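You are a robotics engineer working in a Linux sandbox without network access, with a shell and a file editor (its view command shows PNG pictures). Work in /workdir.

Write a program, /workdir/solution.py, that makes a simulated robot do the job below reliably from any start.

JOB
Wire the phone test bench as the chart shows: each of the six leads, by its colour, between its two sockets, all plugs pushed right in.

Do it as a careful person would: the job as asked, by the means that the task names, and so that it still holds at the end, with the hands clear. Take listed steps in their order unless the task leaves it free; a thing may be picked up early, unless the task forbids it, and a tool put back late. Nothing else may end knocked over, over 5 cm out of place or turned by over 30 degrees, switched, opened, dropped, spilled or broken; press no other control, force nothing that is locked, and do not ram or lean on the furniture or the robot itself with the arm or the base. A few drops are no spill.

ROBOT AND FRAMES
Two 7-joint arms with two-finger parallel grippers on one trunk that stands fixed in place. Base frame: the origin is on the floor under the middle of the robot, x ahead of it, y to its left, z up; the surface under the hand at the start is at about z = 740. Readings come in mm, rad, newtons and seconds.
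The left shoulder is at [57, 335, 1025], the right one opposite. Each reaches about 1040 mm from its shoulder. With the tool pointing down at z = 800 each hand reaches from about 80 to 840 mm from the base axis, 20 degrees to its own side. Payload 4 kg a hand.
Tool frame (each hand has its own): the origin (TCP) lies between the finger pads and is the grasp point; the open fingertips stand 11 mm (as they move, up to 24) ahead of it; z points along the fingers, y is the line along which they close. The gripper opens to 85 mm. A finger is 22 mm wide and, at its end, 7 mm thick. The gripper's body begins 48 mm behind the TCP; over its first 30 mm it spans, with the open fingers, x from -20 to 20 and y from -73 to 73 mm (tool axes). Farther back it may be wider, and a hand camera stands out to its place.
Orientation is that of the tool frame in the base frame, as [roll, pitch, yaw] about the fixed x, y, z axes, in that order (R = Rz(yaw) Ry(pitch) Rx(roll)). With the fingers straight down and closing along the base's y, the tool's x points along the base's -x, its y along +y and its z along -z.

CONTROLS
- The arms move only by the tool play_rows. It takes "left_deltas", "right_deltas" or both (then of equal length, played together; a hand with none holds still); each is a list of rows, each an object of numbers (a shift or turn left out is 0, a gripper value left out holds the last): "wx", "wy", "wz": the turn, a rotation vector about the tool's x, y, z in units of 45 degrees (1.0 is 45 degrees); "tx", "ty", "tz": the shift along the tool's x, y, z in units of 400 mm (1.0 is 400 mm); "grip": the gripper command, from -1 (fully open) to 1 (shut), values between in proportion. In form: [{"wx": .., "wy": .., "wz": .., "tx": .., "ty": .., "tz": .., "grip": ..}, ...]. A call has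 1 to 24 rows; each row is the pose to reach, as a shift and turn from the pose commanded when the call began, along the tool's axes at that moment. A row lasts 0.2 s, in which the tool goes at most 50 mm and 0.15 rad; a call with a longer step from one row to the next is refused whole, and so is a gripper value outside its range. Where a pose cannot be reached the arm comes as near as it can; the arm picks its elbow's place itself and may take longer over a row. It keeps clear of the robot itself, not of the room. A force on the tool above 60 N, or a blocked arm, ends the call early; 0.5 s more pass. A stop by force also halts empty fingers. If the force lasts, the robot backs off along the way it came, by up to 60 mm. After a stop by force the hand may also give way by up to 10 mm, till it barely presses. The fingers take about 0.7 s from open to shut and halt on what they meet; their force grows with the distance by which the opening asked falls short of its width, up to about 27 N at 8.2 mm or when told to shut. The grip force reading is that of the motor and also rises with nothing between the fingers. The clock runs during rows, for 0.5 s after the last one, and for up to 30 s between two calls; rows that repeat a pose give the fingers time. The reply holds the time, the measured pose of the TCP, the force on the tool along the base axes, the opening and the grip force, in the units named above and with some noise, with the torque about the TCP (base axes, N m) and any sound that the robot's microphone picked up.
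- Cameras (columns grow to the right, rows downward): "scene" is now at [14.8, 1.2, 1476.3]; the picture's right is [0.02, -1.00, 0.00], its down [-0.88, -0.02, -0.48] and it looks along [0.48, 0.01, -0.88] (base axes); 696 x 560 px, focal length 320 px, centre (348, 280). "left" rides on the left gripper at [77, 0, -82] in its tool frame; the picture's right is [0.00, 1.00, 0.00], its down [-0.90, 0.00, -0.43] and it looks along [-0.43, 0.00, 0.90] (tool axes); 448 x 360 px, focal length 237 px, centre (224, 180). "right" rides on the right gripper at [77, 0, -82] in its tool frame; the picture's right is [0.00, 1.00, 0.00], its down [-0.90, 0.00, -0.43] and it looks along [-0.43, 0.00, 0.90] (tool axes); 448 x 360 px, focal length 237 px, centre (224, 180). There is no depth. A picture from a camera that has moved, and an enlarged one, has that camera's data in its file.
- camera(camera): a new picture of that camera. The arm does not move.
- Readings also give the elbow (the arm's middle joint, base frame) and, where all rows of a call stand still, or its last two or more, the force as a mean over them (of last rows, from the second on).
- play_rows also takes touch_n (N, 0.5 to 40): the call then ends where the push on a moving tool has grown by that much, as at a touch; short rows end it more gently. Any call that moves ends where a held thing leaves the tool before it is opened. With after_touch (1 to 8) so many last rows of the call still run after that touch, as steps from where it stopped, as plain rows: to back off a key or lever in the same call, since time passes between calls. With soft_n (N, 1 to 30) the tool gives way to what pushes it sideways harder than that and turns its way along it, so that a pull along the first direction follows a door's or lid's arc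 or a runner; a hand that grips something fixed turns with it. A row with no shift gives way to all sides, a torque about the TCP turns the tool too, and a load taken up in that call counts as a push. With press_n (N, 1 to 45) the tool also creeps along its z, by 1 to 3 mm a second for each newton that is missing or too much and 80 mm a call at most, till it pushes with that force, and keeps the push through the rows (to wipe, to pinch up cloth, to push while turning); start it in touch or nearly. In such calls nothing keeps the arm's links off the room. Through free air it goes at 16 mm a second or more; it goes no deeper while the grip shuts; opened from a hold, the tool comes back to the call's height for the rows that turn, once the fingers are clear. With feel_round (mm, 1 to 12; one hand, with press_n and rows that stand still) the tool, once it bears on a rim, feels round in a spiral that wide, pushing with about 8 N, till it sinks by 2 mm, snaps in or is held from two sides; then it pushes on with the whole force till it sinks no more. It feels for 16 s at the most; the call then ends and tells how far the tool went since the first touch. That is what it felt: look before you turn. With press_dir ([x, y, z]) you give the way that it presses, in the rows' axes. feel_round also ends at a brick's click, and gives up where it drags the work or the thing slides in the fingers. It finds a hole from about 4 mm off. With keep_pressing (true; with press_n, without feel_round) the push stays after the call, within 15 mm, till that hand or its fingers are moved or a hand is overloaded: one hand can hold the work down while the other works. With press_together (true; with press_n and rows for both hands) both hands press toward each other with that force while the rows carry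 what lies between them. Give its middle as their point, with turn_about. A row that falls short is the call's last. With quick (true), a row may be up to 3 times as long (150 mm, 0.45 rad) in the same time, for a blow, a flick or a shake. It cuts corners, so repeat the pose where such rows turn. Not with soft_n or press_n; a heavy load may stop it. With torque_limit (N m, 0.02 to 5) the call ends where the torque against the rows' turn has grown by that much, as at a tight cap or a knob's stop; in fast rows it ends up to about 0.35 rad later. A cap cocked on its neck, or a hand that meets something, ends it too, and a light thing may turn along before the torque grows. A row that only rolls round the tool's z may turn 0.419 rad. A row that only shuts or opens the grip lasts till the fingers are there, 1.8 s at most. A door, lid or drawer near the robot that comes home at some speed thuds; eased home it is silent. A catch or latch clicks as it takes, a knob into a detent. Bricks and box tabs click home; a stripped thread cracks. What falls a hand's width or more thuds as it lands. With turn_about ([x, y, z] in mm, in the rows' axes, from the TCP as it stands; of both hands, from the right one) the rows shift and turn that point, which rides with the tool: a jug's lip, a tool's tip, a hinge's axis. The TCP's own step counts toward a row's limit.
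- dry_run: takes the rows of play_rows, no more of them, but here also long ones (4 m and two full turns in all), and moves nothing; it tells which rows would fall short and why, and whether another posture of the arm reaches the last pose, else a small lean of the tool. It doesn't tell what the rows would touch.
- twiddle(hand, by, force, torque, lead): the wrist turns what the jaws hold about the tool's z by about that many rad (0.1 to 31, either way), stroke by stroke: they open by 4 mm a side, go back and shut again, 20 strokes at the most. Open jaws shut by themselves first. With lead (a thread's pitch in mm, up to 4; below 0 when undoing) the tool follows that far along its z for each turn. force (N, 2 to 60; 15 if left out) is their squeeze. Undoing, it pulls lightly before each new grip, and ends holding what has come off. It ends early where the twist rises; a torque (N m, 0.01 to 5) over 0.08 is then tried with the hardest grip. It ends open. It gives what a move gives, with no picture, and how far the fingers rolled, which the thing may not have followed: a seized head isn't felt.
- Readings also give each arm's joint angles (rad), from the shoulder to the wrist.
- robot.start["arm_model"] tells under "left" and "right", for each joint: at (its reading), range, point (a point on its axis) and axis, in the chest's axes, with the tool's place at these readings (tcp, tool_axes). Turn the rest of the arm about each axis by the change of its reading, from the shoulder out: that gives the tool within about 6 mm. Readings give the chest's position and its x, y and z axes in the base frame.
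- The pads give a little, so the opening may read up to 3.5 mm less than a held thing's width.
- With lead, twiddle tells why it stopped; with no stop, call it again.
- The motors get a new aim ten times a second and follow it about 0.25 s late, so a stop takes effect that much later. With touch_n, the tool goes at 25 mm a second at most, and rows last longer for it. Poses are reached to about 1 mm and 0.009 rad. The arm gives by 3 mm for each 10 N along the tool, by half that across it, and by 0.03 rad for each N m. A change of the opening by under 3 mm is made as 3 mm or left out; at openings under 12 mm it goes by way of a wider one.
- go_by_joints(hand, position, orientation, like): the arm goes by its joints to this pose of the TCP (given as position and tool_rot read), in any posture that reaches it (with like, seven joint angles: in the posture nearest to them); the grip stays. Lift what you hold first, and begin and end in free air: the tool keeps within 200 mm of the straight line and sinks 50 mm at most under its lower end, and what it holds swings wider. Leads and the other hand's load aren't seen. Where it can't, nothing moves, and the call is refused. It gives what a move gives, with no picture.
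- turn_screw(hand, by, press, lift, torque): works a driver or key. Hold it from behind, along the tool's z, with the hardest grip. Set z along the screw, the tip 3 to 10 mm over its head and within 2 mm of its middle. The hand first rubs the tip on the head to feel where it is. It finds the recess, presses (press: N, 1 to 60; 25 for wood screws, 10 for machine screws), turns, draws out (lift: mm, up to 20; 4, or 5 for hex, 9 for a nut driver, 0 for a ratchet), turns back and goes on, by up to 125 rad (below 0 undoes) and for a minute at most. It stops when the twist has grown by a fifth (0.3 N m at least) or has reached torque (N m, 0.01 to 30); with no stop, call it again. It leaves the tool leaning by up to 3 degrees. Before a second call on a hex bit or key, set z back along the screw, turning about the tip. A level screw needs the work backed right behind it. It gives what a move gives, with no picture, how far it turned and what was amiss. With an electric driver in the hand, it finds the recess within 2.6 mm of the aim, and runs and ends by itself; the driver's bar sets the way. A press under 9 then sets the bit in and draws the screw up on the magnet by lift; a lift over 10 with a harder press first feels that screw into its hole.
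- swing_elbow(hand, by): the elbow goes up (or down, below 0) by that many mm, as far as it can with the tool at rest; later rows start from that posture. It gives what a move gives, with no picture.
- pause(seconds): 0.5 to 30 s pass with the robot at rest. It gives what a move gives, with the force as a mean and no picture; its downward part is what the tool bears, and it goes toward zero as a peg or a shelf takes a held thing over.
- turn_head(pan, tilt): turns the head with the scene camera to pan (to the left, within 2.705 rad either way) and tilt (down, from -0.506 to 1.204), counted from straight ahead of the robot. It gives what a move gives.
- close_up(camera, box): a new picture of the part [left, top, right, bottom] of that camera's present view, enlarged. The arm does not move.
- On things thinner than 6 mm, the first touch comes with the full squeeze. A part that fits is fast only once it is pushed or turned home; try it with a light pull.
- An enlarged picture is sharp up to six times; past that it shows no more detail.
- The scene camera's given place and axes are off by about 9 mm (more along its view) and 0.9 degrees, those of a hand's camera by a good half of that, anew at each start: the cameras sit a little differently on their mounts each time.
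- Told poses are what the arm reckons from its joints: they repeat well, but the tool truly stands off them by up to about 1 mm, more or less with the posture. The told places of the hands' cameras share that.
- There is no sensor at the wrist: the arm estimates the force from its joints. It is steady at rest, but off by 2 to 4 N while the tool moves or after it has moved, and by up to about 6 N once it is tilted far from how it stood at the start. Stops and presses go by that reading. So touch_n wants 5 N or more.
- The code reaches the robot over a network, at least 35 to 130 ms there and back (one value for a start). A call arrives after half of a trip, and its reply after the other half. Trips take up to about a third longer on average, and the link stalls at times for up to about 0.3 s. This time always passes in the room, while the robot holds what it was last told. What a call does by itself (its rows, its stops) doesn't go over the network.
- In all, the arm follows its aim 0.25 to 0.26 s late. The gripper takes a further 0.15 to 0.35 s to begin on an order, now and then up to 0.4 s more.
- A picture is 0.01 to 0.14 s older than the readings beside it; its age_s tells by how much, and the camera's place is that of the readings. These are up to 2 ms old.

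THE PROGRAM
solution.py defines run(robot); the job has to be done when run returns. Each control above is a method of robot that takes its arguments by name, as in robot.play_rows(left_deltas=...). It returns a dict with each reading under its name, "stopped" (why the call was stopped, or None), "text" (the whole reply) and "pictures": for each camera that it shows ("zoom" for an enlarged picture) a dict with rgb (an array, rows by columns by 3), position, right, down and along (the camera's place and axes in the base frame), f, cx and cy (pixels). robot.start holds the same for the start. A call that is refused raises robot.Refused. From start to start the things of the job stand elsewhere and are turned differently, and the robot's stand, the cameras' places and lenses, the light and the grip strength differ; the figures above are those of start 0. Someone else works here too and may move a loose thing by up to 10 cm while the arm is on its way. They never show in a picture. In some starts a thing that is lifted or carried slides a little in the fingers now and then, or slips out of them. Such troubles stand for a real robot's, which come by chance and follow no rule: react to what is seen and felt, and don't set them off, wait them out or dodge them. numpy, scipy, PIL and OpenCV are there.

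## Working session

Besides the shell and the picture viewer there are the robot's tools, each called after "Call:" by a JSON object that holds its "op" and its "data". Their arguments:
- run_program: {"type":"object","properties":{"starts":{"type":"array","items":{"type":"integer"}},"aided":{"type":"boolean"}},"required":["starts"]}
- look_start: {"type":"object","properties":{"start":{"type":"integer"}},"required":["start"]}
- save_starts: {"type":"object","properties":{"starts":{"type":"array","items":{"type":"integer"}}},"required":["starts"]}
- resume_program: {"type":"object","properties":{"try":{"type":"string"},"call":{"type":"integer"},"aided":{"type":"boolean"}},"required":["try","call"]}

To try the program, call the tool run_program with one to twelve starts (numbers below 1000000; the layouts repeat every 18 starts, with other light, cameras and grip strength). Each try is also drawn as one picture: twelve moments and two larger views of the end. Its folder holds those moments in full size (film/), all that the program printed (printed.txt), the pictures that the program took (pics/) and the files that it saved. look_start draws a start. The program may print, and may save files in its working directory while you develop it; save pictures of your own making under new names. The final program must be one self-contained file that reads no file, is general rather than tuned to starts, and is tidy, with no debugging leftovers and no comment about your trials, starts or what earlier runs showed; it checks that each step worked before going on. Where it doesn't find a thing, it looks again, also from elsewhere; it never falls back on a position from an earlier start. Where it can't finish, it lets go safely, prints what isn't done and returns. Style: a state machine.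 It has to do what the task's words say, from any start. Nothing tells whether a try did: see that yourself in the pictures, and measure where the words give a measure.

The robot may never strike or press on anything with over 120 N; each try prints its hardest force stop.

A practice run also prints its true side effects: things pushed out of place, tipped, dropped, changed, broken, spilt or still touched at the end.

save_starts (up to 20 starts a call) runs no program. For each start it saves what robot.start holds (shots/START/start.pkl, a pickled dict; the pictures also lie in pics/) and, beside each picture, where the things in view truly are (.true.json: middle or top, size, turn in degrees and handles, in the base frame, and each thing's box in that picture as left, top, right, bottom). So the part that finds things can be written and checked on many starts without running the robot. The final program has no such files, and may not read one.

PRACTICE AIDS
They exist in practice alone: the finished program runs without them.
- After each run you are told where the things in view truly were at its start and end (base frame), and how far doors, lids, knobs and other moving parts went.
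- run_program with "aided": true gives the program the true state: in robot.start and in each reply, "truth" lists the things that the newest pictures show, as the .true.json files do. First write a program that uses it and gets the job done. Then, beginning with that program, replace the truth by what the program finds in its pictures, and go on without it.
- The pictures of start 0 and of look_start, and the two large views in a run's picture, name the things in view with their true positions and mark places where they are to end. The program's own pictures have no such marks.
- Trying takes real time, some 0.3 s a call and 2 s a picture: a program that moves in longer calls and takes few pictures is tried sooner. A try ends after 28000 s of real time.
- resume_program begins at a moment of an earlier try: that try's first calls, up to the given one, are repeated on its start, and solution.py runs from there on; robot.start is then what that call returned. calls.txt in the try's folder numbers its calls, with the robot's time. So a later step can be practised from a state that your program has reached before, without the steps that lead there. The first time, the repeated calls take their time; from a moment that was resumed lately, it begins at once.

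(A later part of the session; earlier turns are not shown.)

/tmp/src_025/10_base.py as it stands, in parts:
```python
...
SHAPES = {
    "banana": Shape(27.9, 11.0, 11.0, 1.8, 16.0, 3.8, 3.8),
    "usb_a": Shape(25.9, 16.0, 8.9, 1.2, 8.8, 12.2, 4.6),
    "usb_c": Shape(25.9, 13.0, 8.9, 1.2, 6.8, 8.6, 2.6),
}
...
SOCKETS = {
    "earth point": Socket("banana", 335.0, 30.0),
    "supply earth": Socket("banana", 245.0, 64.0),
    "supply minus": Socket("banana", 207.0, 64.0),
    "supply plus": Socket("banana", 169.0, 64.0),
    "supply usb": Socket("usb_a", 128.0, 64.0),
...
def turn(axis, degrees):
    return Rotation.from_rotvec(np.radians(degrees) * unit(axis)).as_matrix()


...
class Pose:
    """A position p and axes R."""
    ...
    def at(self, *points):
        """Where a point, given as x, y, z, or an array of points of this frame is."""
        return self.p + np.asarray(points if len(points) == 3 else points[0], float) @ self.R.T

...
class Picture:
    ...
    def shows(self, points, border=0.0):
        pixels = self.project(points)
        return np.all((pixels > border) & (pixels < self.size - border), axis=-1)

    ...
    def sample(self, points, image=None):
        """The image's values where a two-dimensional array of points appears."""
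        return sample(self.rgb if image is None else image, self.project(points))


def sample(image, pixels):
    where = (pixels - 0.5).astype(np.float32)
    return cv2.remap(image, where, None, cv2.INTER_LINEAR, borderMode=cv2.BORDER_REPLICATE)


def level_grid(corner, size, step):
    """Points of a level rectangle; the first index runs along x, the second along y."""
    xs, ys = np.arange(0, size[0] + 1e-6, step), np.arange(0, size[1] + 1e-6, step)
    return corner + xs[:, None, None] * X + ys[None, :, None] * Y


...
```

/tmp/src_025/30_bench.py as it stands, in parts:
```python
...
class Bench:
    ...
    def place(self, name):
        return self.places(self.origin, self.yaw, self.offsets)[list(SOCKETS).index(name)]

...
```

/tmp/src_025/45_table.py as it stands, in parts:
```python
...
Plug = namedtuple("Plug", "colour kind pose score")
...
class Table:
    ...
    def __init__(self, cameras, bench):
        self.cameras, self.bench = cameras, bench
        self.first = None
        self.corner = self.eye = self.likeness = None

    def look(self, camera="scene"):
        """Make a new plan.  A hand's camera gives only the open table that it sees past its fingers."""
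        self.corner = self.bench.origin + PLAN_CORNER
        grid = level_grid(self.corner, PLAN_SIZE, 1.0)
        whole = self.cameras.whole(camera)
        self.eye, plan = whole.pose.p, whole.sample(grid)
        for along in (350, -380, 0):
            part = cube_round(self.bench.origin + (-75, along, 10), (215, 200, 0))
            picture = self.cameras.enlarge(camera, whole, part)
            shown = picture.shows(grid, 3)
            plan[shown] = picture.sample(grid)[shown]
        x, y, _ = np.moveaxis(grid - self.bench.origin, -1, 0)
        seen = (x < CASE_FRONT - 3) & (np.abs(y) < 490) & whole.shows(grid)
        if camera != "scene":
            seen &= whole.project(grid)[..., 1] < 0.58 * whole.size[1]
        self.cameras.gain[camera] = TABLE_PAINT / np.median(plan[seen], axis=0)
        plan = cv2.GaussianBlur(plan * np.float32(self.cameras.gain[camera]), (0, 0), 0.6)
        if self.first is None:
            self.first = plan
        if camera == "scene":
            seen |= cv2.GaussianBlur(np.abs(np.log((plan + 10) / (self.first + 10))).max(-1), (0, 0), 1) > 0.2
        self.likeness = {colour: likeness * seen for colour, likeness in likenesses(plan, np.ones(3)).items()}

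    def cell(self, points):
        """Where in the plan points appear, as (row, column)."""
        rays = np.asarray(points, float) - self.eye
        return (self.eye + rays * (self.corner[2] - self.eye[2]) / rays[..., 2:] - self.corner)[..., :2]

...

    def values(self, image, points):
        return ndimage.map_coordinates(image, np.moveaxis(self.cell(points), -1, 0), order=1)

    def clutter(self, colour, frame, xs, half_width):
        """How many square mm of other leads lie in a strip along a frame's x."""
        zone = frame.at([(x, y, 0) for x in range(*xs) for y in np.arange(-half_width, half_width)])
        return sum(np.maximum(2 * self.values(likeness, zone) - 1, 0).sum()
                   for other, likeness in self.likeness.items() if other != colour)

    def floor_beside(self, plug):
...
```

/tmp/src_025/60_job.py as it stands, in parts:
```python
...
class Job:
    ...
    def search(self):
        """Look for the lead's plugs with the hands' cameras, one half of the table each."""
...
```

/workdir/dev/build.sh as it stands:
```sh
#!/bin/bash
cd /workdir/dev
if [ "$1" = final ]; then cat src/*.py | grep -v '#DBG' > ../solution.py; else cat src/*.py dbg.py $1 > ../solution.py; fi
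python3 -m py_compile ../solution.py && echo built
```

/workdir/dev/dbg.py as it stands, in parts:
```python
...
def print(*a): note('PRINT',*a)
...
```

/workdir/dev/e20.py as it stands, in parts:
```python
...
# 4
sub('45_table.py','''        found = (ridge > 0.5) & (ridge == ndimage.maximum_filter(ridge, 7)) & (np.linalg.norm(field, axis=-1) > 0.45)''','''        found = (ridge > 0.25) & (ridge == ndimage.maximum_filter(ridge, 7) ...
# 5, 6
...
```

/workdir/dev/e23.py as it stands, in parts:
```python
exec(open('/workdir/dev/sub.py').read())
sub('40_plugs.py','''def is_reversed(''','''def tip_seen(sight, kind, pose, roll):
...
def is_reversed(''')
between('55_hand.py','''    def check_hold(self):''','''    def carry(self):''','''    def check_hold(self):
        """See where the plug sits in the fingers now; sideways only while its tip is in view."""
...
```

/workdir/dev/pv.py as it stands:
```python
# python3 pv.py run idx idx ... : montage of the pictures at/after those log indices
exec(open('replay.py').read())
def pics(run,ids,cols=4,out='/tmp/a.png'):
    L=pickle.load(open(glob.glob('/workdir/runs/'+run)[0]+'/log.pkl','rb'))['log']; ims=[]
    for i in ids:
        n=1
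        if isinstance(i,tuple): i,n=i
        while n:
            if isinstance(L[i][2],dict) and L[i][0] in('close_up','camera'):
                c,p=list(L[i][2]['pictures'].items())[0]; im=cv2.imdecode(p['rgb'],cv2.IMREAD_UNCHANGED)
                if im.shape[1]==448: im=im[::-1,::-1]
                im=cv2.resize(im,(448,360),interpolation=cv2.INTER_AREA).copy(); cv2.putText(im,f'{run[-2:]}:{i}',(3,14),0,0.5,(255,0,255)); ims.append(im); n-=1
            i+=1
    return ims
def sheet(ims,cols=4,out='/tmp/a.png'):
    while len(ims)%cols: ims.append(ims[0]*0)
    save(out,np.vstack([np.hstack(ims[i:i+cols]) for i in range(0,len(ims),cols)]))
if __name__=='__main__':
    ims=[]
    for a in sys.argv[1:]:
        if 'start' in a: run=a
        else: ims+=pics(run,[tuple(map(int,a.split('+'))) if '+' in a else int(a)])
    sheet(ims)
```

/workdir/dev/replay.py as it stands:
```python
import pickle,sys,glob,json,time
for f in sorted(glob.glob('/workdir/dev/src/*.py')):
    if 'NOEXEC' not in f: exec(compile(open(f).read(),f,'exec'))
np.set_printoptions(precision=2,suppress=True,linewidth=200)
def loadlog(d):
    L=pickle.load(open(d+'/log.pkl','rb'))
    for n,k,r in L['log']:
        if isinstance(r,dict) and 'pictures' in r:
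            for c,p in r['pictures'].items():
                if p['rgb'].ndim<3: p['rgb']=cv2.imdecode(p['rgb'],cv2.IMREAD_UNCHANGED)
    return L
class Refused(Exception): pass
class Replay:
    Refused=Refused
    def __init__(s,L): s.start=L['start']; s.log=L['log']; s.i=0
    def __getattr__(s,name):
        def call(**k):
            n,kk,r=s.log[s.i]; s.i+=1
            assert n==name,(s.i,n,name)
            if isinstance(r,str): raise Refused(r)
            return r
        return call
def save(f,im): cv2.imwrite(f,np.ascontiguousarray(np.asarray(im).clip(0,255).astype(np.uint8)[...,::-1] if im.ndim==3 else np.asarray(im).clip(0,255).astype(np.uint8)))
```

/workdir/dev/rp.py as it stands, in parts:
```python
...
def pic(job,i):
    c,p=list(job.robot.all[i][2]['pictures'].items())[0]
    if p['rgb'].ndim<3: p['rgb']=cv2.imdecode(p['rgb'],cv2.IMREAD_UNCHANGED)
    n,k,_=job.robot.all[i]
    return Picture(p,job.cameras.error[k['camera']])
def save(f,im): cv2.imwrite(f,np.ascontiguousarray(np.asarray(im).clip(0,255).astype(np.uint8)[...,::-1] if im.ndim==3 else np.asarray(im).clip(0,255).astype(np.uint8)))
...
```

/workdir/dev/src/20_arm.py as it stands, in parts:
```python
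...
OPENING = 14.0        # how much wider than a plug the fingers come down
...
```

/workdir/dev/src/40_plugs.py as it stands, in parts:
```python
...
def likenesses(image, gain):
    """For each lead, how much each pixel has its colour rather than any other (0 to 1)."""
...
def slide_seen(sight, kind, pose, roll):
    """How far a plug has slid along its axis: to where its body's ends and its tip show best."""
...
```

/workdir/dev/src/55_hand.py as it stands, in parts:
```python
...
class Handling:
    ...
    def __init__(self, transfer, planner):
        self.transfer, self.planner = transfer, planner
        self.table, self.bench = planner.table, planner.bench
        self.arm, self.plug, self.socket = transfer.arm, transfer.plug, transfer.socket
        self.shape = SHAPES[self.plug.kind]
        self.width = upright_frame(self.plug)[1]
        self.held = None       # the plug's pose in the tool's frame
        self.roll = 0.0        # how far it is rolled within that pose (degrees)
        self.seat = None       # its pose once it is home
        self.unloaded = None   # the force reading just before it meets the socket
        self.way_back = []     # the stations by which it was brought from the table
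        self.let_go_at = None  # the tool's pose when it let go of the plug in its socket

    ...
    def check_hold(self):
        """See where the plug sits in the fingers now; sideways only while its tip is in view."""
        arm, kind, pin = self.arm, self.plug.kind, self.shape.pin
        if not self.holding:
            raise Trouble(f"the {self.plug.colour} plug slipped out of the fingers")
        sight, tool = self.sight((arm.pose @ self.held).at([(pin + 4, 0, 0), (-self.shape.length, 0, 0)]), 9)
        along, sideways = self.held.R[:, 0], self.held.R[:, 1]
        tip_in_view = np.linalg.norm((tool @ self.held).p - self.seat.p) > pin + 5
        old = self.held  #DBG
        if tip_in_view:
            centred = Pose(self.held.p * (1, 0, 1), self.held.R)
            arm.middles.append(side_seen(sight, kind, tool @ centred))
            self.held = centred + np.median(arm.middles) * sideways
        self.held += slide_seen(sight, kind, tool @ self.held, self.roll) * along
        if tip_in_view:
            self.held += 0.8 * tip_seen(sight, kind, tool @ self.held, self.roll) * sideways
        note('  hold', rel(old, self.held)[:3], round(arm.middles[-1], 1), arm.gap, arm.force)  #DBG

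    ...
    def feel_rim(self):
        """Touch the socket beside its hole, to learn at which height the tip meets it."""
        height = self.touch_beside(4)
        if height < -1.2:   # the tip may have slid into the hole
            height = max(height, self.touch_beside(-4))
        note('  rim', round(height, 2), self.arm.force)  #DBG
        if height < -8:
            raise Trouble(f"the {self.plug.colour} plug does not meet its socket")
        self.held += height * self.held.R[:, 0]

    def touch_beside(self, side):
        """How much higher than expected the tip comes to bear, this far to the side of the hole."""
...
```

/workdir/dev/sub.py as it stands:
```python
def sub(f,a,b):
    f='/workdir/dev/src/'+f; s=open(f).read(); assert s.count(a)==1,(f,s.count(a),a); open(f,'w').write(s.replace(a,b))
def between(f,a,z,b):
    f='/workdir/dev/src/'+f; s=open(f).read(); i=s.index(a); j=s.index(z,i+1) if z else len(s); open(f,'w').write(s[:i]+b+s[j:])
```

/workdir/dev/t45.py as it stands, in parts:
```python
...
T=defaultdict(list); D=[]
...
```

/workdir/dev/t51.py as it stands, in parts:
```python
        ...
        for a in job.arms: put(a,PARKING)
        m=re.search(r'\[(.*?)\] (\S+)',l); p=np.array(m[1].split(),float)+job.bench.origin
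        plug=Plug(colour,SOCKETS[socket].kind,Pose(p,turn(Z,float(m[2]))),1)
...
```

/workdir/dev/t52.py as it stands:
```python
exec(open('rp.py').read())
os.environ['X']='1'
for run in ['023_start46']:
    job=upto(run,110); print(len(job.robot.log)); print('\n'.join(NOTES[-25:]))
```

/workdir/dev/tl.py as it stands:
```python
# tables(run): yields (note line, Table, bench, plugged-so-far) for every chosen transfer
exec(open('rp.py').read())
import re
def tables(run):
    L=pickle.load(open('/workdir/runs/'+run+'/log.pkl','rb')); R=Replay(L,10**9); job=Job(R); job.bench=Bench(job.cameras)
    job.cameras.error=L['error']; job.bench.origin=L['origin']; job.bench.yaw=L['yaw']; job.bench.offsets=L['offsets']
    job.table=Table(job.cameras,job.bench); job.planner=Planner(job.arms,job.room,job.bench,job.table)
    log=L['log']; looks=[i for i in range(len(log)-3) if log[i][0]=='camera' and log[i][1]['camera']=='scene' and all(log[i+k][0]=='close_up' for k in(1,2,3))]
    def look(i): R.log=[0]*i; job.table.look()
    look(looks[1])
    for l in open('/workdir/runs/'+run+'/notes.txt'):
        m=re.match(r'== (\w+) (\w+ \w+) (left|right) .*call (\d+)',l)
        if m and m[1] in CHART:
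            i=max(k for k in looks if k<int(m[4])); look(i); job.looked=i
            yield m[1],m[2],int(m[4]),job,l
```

```bash
cd /workdir/dev; python3 pv.py 025_start43 408+5 490+2 463 025_start61 337+5 399;  awk 'index($0,"== blue phone usb")==1{f=1;n++} /^(plugs)/{f=0} f&&n==1' ../runs/025_start43/notes.txt | cut -c1-100 | grep -v "push -[2-8]"
```

```text
== blue phone usb right 45 1.6 [-148.24 -324.1     4.45] -160 floor 4.4 call 400 686.4
  fine [-148.62 -323.27    4.42] [-0.   -0.11  0.99] 0.81 moved [-0.38  0.83 -0.03] flat 4.456664597
  grip 45 1.6 13.2 [-0.56  0.11 -0.  ] 0.82 None [ 1.84 -0.   37.12]
  hold [ 0.25 -1.66  0.  ] -1.6 13.2 [-0.5  2.3  0.3]
  crowd 0 1
  hold [0.   0.03 0.  ] -1.6 13.2 [ 0.6 -0.5 -2.8]
  socket [ 0.37 -0.85  0.  ] 0.85
  rim 1.97 [-0.7  0.6  4.9]
  poke 6.5 0.17 [-3.2  0.2  9. ]
  poke 6.5 -0.13 [-4.3 -0.9  7.9]
  poke 6.5 0.68 [-3.5 -1.3  8.4]
  poke 6.5 -0.23 [-3.5 -0.2  9.3]
  poke 6.5 1.15 [-1.1  0.5  5.2]
  poke 10.0 2.5 [-4.2  1.3 10. ]
  found 3.0 0.0 0.1
  push 0.3 [-4.25 -0.08 -0.02] [-3.4  1.6  8. ] False
  push -1.2 [-4.28 -0.08 -0.05] [-4.3  1.5  9.6] False
  hold [-2.  0.  0.] -1.6 13.2 [ 1.7  0.4 -1.9]
  wiggle Y -4 5.6 [-3.2  0.6 15.8] False
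  wiggle Y 0 2.5 [-3.5 -0.1 10.1] True
  push -1.5 [-2.45 -0.08 -1.02] [-1.5  0.1  7.7] True
PRINT something is caught under the plug in phone usb
TROUBLE something is caught under the plug in phone usb 453
  withdraw [0.   0.3  0.95] None [1.1 1.5 2.2]
```

View /tmp/a.png

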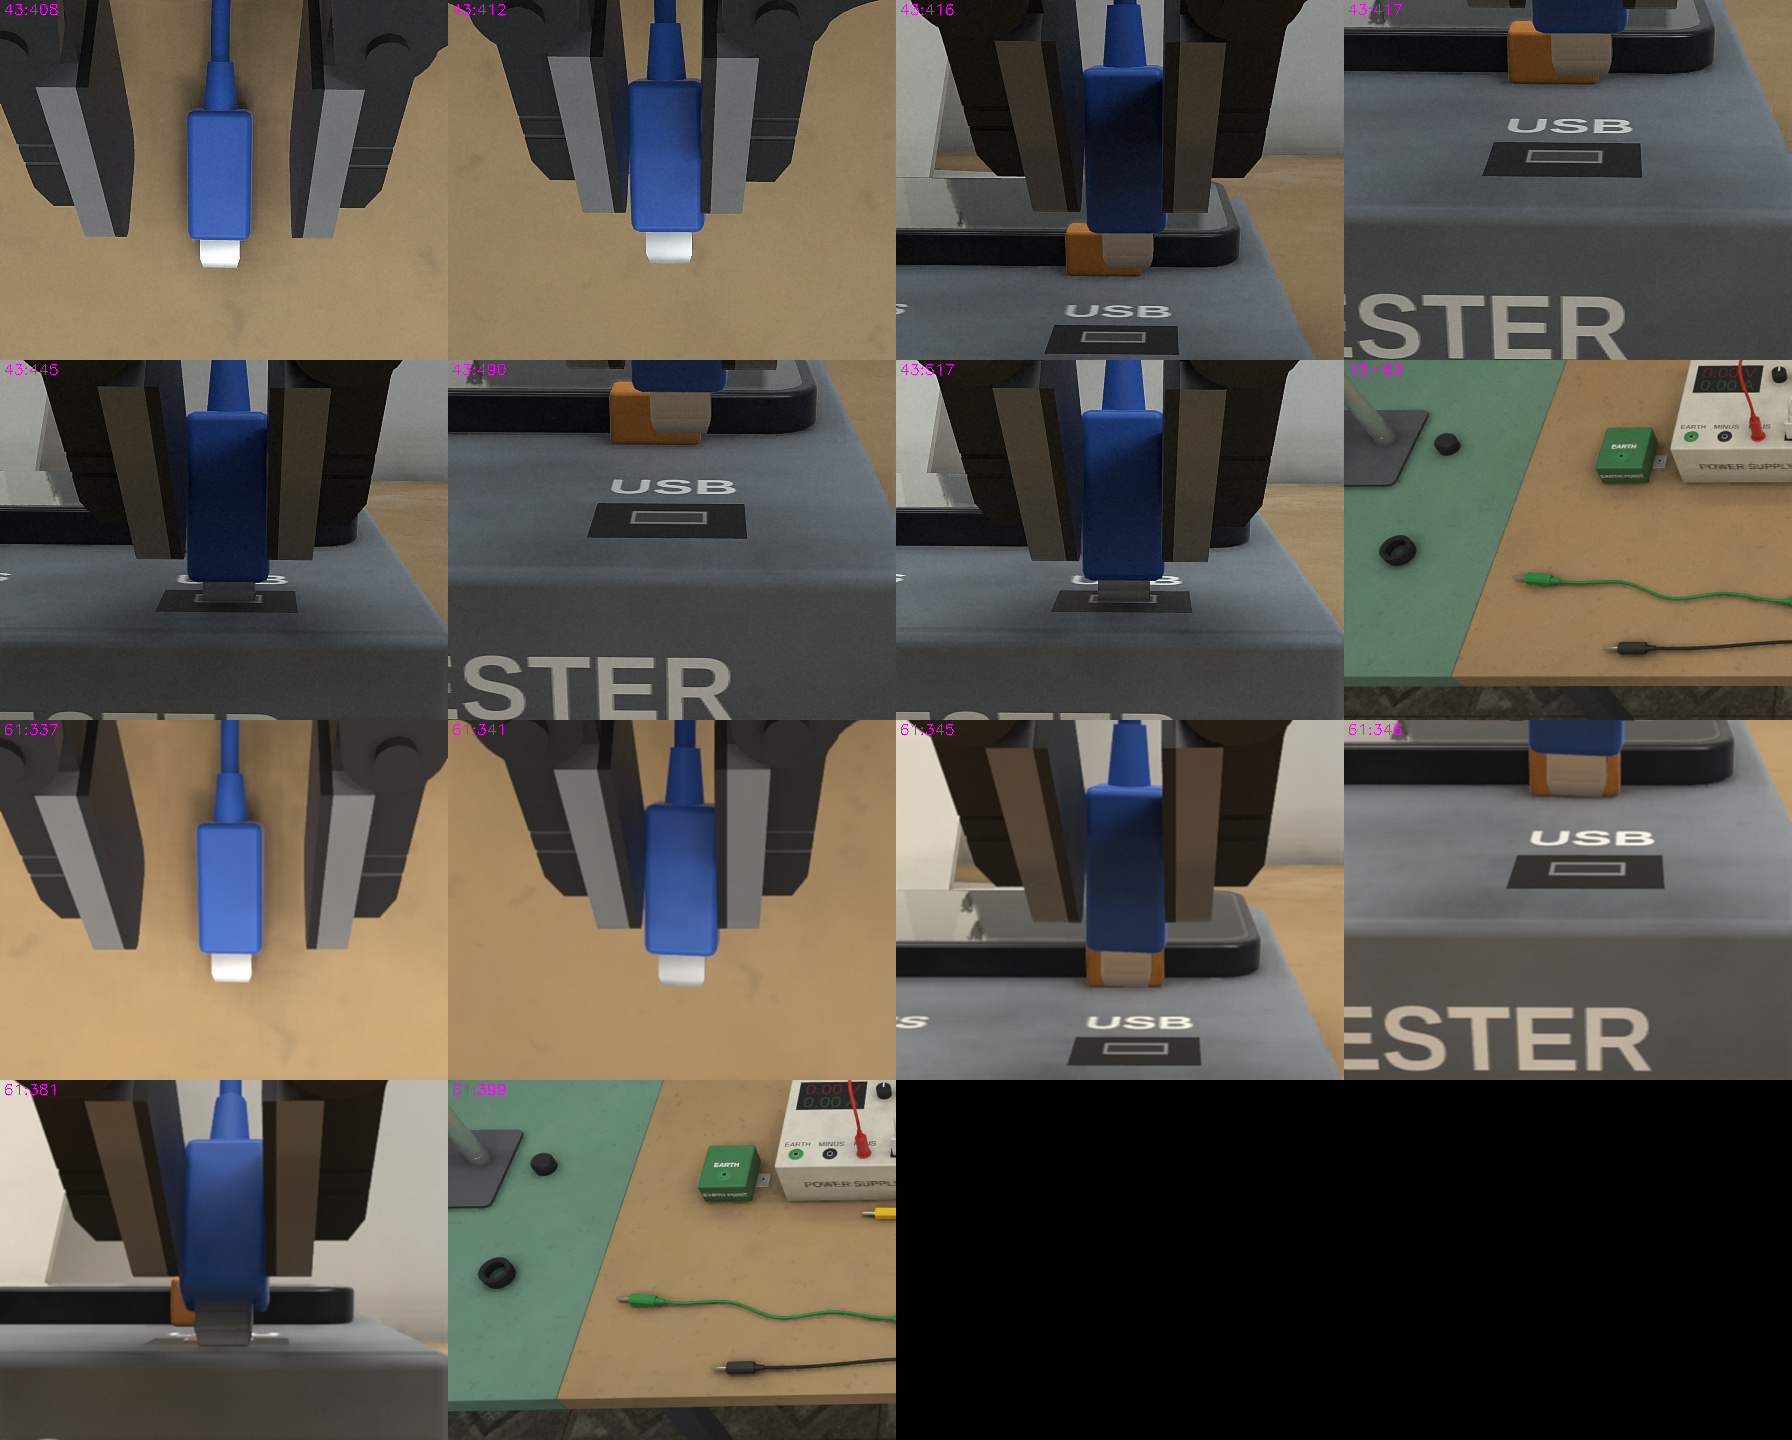

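```bash
cd /workdir/dev; cat > e24.py <<'E'
exec(open('/workdir/dev/sub.py').read())
sub('55_hand.py','''        self.held += slide_seen(sight, kind, tool @ self.held, self.roll) * along
''','''        self.held += slide_seen(sight, kind, tool @ (self.held - self.misjudged * along), self.roll) * along
''')
sub('55_hand.py','''        self.held += height * self.held.R[:, 0]
''','''        self.held += height * self.held.R[:, 0]
        self.misjudged += height
''')
sub('55_hand.py','''        self.seat = None       # its pose once it is home
''','''        self.misjudged = 0.0   # how much farther out it has been felt than seen
        self.seat = None       # its pose once it is home
''')
E
python3 e24.py; cat > t55.py <<'E'
exec(open('tl.py').read())
ims=[]
for run in sys.argv[1:]:
    for colour,socket,call,job,l in tables(run):
        m=re.search(r'\[(.*?)\] (\S+)',l); p=np.array(m[1].split(),float)+job.bench.origin
        plug=Plug(colour,SOCKETS[socket].kind,Pose(p,turn(Z,float(m[2]))),1); T=job.table
        hw=(SHAPES[plug.kind].width+OPENING)/2+9; fr=plug.pose-3*Z
        c=T.clutter(colour,fr,(-27,-9),hw)
        if c>8:
            g=fr.at(level_grid(np.array([-50,-35,0]),(70,70),0.33))
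            best=max((job.looked+k for k in(1,2,3)),key=lambda i:pic(job,i).shows(g).mean())
            im=pic(job,best).sample(g).copy(); o=sum(np.maximum(2*T.values(v,g)-1,0) for k,v in T.likeness.items() if k!=colour)
            cv2.rectangle(im,(int((35-hw)*3),69),(int((35+hw)*3),123),(255,0,255),1); cv2.putText(im,f'{run[-2:]}:{call} {c:.0f}',(3,14),0,0.5,(0,0,0))
            ims.append(np.hstack([im,np.dstack([o*255]*3)[:,40:-40]]))
print(len(ims)); ims=ims[:30]
while len(ims)%5: ims.append(ims[0]*0)
save('/tmp/a.png',np.vstack([np.hstack(ims[i:i+5]) for i in range(0,len(ims),5)]))
E
python3 t55.py $(cd ../runs; ls -d 025_*)
```

```text
39
```

View /tmp/a.png

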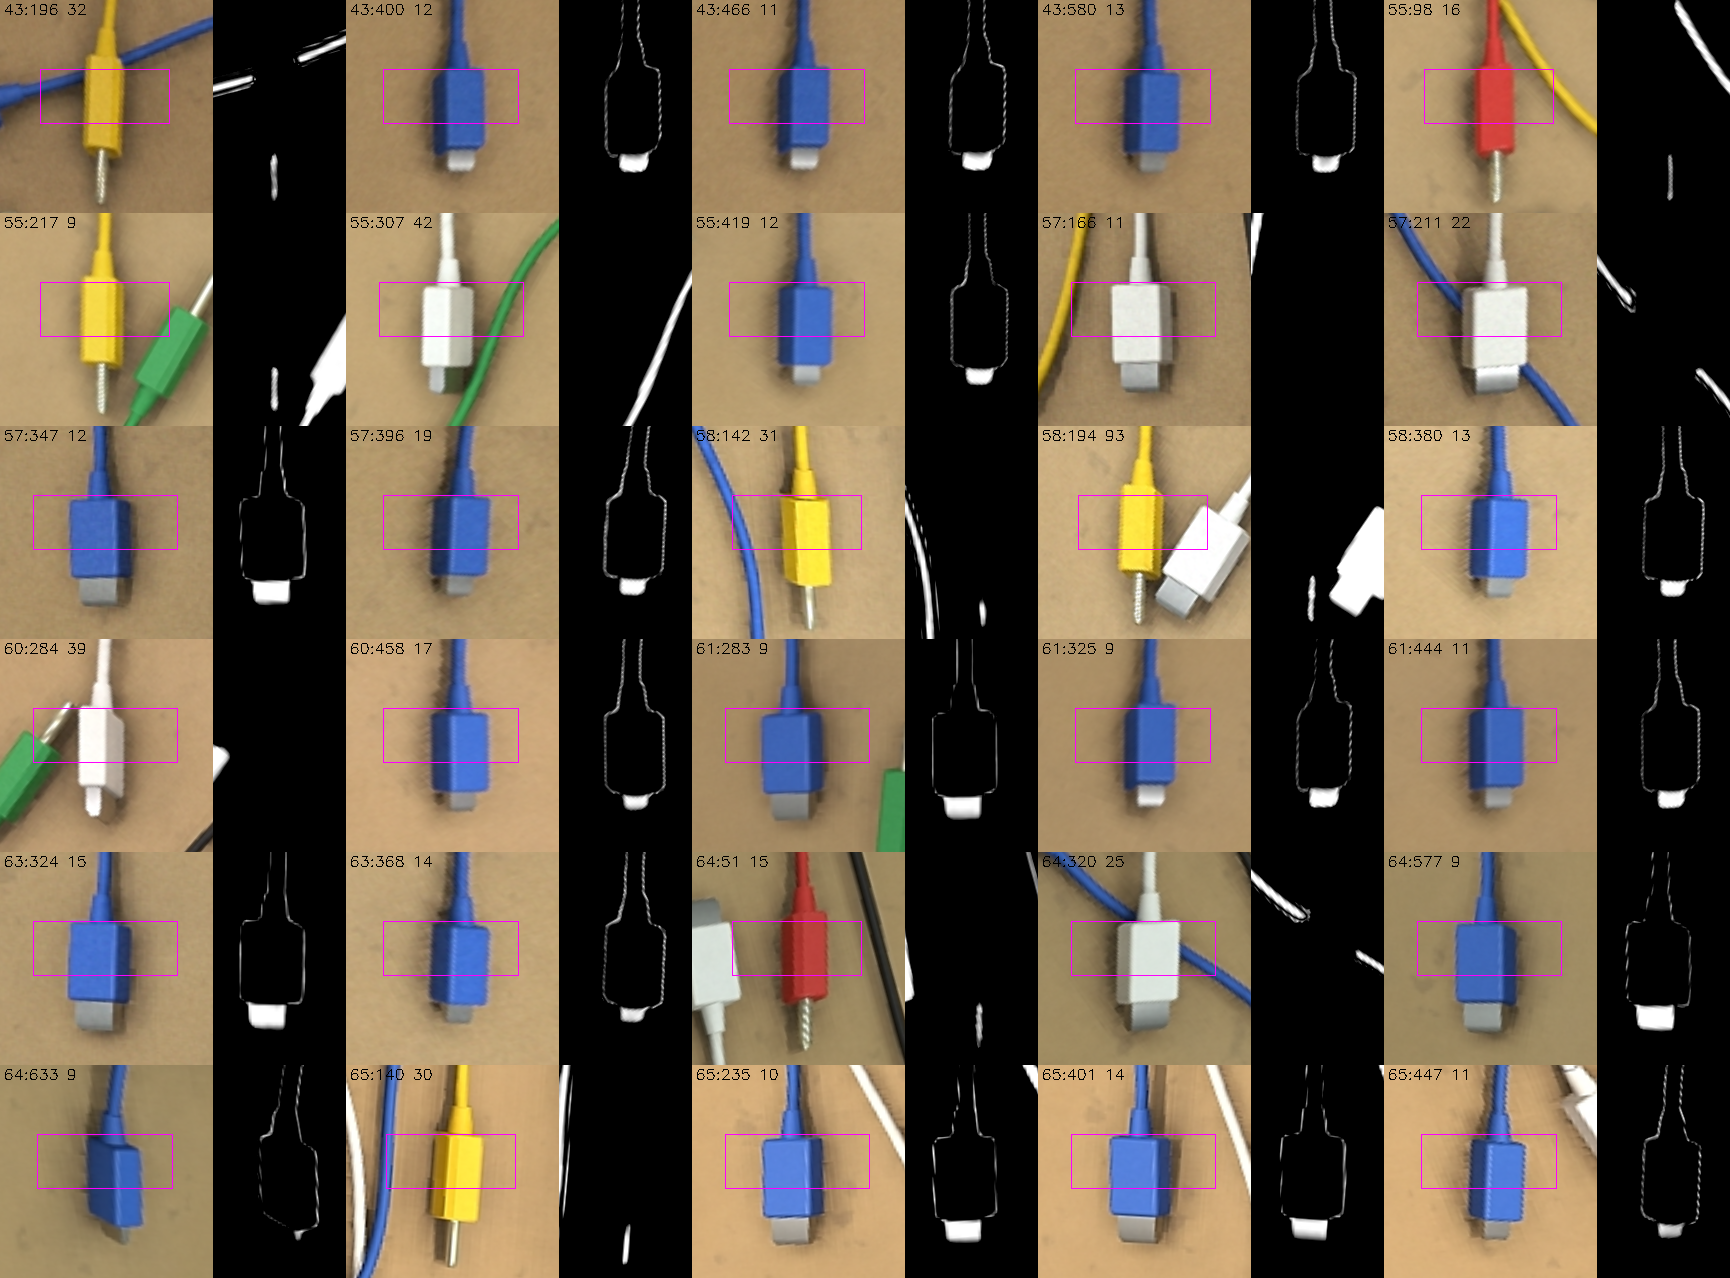

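```bash
cd /workdir/dev; cat > e25.py <<'E'
exec(open('/workdir/dev/sub.py').read())
sub('45_table.py','''        self.corner = self.eye = self.likeness = None
''','''        self.corner = self.eye = None
        self.likeness, self.others = {}, {}   # colour: where that lead is seen, and where any other is
''')
sub('45_table.py','''in likenesses(plan, np.ones(3)).items()}
''','''in likenesses(plan, np.ones(3)).items()}
        any_lead = sum(np.maximum(2 * likeness - 1, 0) for likeness in self.likeness.values())
        self.others = {colour: any_lead * (ndimage.maximum_filter(likeness, 5) < 0.5)
                       for colour, likeness in self.likeness.items()}
''')
sub('45_table.py','''        return sum(np.maximum(2 * self.values(likeness, zone) - 1, 0).sum()
                   for other, likeness in self.likeness.items() if other != colour)
''','''        return ndimage.map_coordinates(self.others[colour], self.cell(zone).T, order=1).sum()
''')
sub('45_table.py','''    def values(self, image, points):
        return ndimage.map_coordinates(image, np.moveaxis(self.cell(points), -1, 0), order=1)

''','')
E
python3 e25.py; grep -n "\.values(" src/*.py | grep -v "values()" ; cat > t56.py <<'E'
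exec(open('tl.py').read())
for run in sys.argv[1:]:
    out=[]
    for colour,socket,call,job,l in tables(run):
        m=re.search(r'\[(.*?)\] (\S+)',l); p=np.array(m[1].split(),float)+job.bench.origin
        plug=Plug(colour,SOCKETS[socket].kind,Pose(p,turn(Z,float(m[2]))),1); T=job.table
        c=T.clutter(colour,plug.pose-3*Z,(-27,-9),(SHAPES[plug.kind].width+OPENING)/2+9)
        if c>8 or 'floor 4.4' in l: out.append(f'{colour[:3]}{call}:{c:.0f}')
        if socket=='phone minus': out.append('[pm %.0f]'%T.clutter(colour,Pose(job.bench.place(socket),np.eye(3)),(-20,8),10))
    print(run,*out,flush=True)
E
python3 t56.py 025_start{43,55,57,58,60,64} 023_start{43,55,62}; grep -H crowd ../runs/025*/notes.txt | awk '$3>15 || $4>1' | sed 's/..\/runs\///' | tr '\n' ' '
```

```text
025_start43 yel196:35 blu400:0 blu466:0 blu580:0 [pm 19]
025_start55 red98:18 yel217:10 whi307:46 blu419:0 [pm 17]
025_start57 whi166:13 whi211:17 blu347:0 blu396:0 [pm 0]
025_start58 yel142:41 yel194:97 blu380:0 [pm 8]
025_start60 whi284:37 blu458:0 [pm 0]
025_start64 red51:18 whi320:3 [pm 0] blu577:0 blu633:0
023_start43 blu383:0 blu473:0 blu575:0 [pm 20] [pm 18]
023_start55 red100:31 blu421:0 [pm 6] [pm 9]
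023_start62 red51:19 red97:13 whi235:15 blu370:4 [pm 14]
025_start43/notes.txt:  crowd 0 2 025_start43/notes.txt:  crowd 0 3 025_start43/notes.txt:  crowd 51 1 025_start55/notes.txt:  crowd 38 1 025_start57/notes.txt:  crowd 0 2 025_start58/notes.txt:  crowd 107 1 025_start58/notes.txt:  crowd 24 1 025_start60/notes.txt:  crowd 0 2 025_start61/notes.txt:  crowd 0 2 025_start65/notes.txt:  crowd 0 2 025_start68/notes.txt:  crowd 0 2 025_start68/notes.txt:  crowd 0 2 025_start77/notes.txt:  crowd 95 1 
```

```bash
cd /workdir/dev; cat > e26.py <<'E'
exec(open('/workdir/dev/sub.py').read())
between('45_table.py','''        any_lead = sum(''','''    def cell(self''','''        solid = {colour: ndimage.grey_opening(np.maximum(2 * likeness - 1, 0), 2)   # without mixed edge pixels
                 for colour, likeness in self.likeness.items()}
        self.others = {colour: sum(solid.values()) - own for colour, own in solid.items()}

''')
E
python3 e26.py; python3 t56.py 025_start{43,55,57,58,60,64,77} 023_start{43,55,62,52}
```

```text
025_start43 yel196:29 blu400:1 blu466:0 blu580:0 [pm 55]
025_start55 red98:18 yel217:10 whi307:46 blu419:0 [pm 42]
025_start57 whi166:13 whi211:18 blu347:1 blu396:2 [pm 0]
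025_start58 yel142:30 yel194:97 blu380:1 [pm 26]
025_start60 whi284:41 blu458:1 [pm 0]
025_start64 red51:18 whi320:26 [pm 0] blu577:0 blu633:0
025_start77 whi181:16 red327:38 [pm 0]
023_start43 blu383:0 blu473:2 blu575:0 [pm 58] [pm 61]
023_start55 red100:31 blu421:1 [pm 58] [pm 51]
023_start62 red51:12 red97:13 whi235:5 blu370:6 [pm 59]
023_start52 yel187:12 whi273:10 blu388:1 [pm 15]
```

```bash
cd /workdir/dev; ./build.sh final && python3 lint.py | tail -2; ./build.sh; python3 t52.py | tail -12 | cut -c1-120; rm -rf /tmp/src_026; cp -r src /tmp/src_026
```

```text
built
once __sub__
attrs never read set()
built
  push -0.5 [-5.4   0.13  0.04] [-2.8  2.5  8.4] False
  push -2.0 [-5.24  0.11 -0.11] [-3.5  2.7  9.8] False
  push -3.5 [-4.94  0.24 -0.21] [-3.7  2.7 11. ] False
  push -5.0 [-4.5   0.24 -0.3 ] [-3.   3.  12.3] False
  push -6.5 [-0.05  0.21 -0.35] [-0.1  0.7 10.5] True
  push -8.0 [-0.05  0.24 -0.35] [-1.2  2.1 12.6] True
  push -9.5 [-0.05  0.24 -0.35] [-2.   2.4 14.3] True
  withdraw [-0.71 -0.    0.71] None [-1.1  0.9  1.2]
plugs {'red': [[-144.0, 212.0, 6.0, 145, 0.92]]}
== red supply plus left 37 2.8 [-144.12  212.14    5.5 ] 145 floor 0.8 call 99 196.2
  fine [-144.63  213.88    5.75] [ 0.01 -0.06  1.  ] 0.91 moved [-0.51  1.74  0.25] flat 5.6591896371171515 0.92
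  grip 37 3.1 10.9 [ 0.48 -0.45  0.  ] 0.98 None [ 7.68 -0.   32.62]
```

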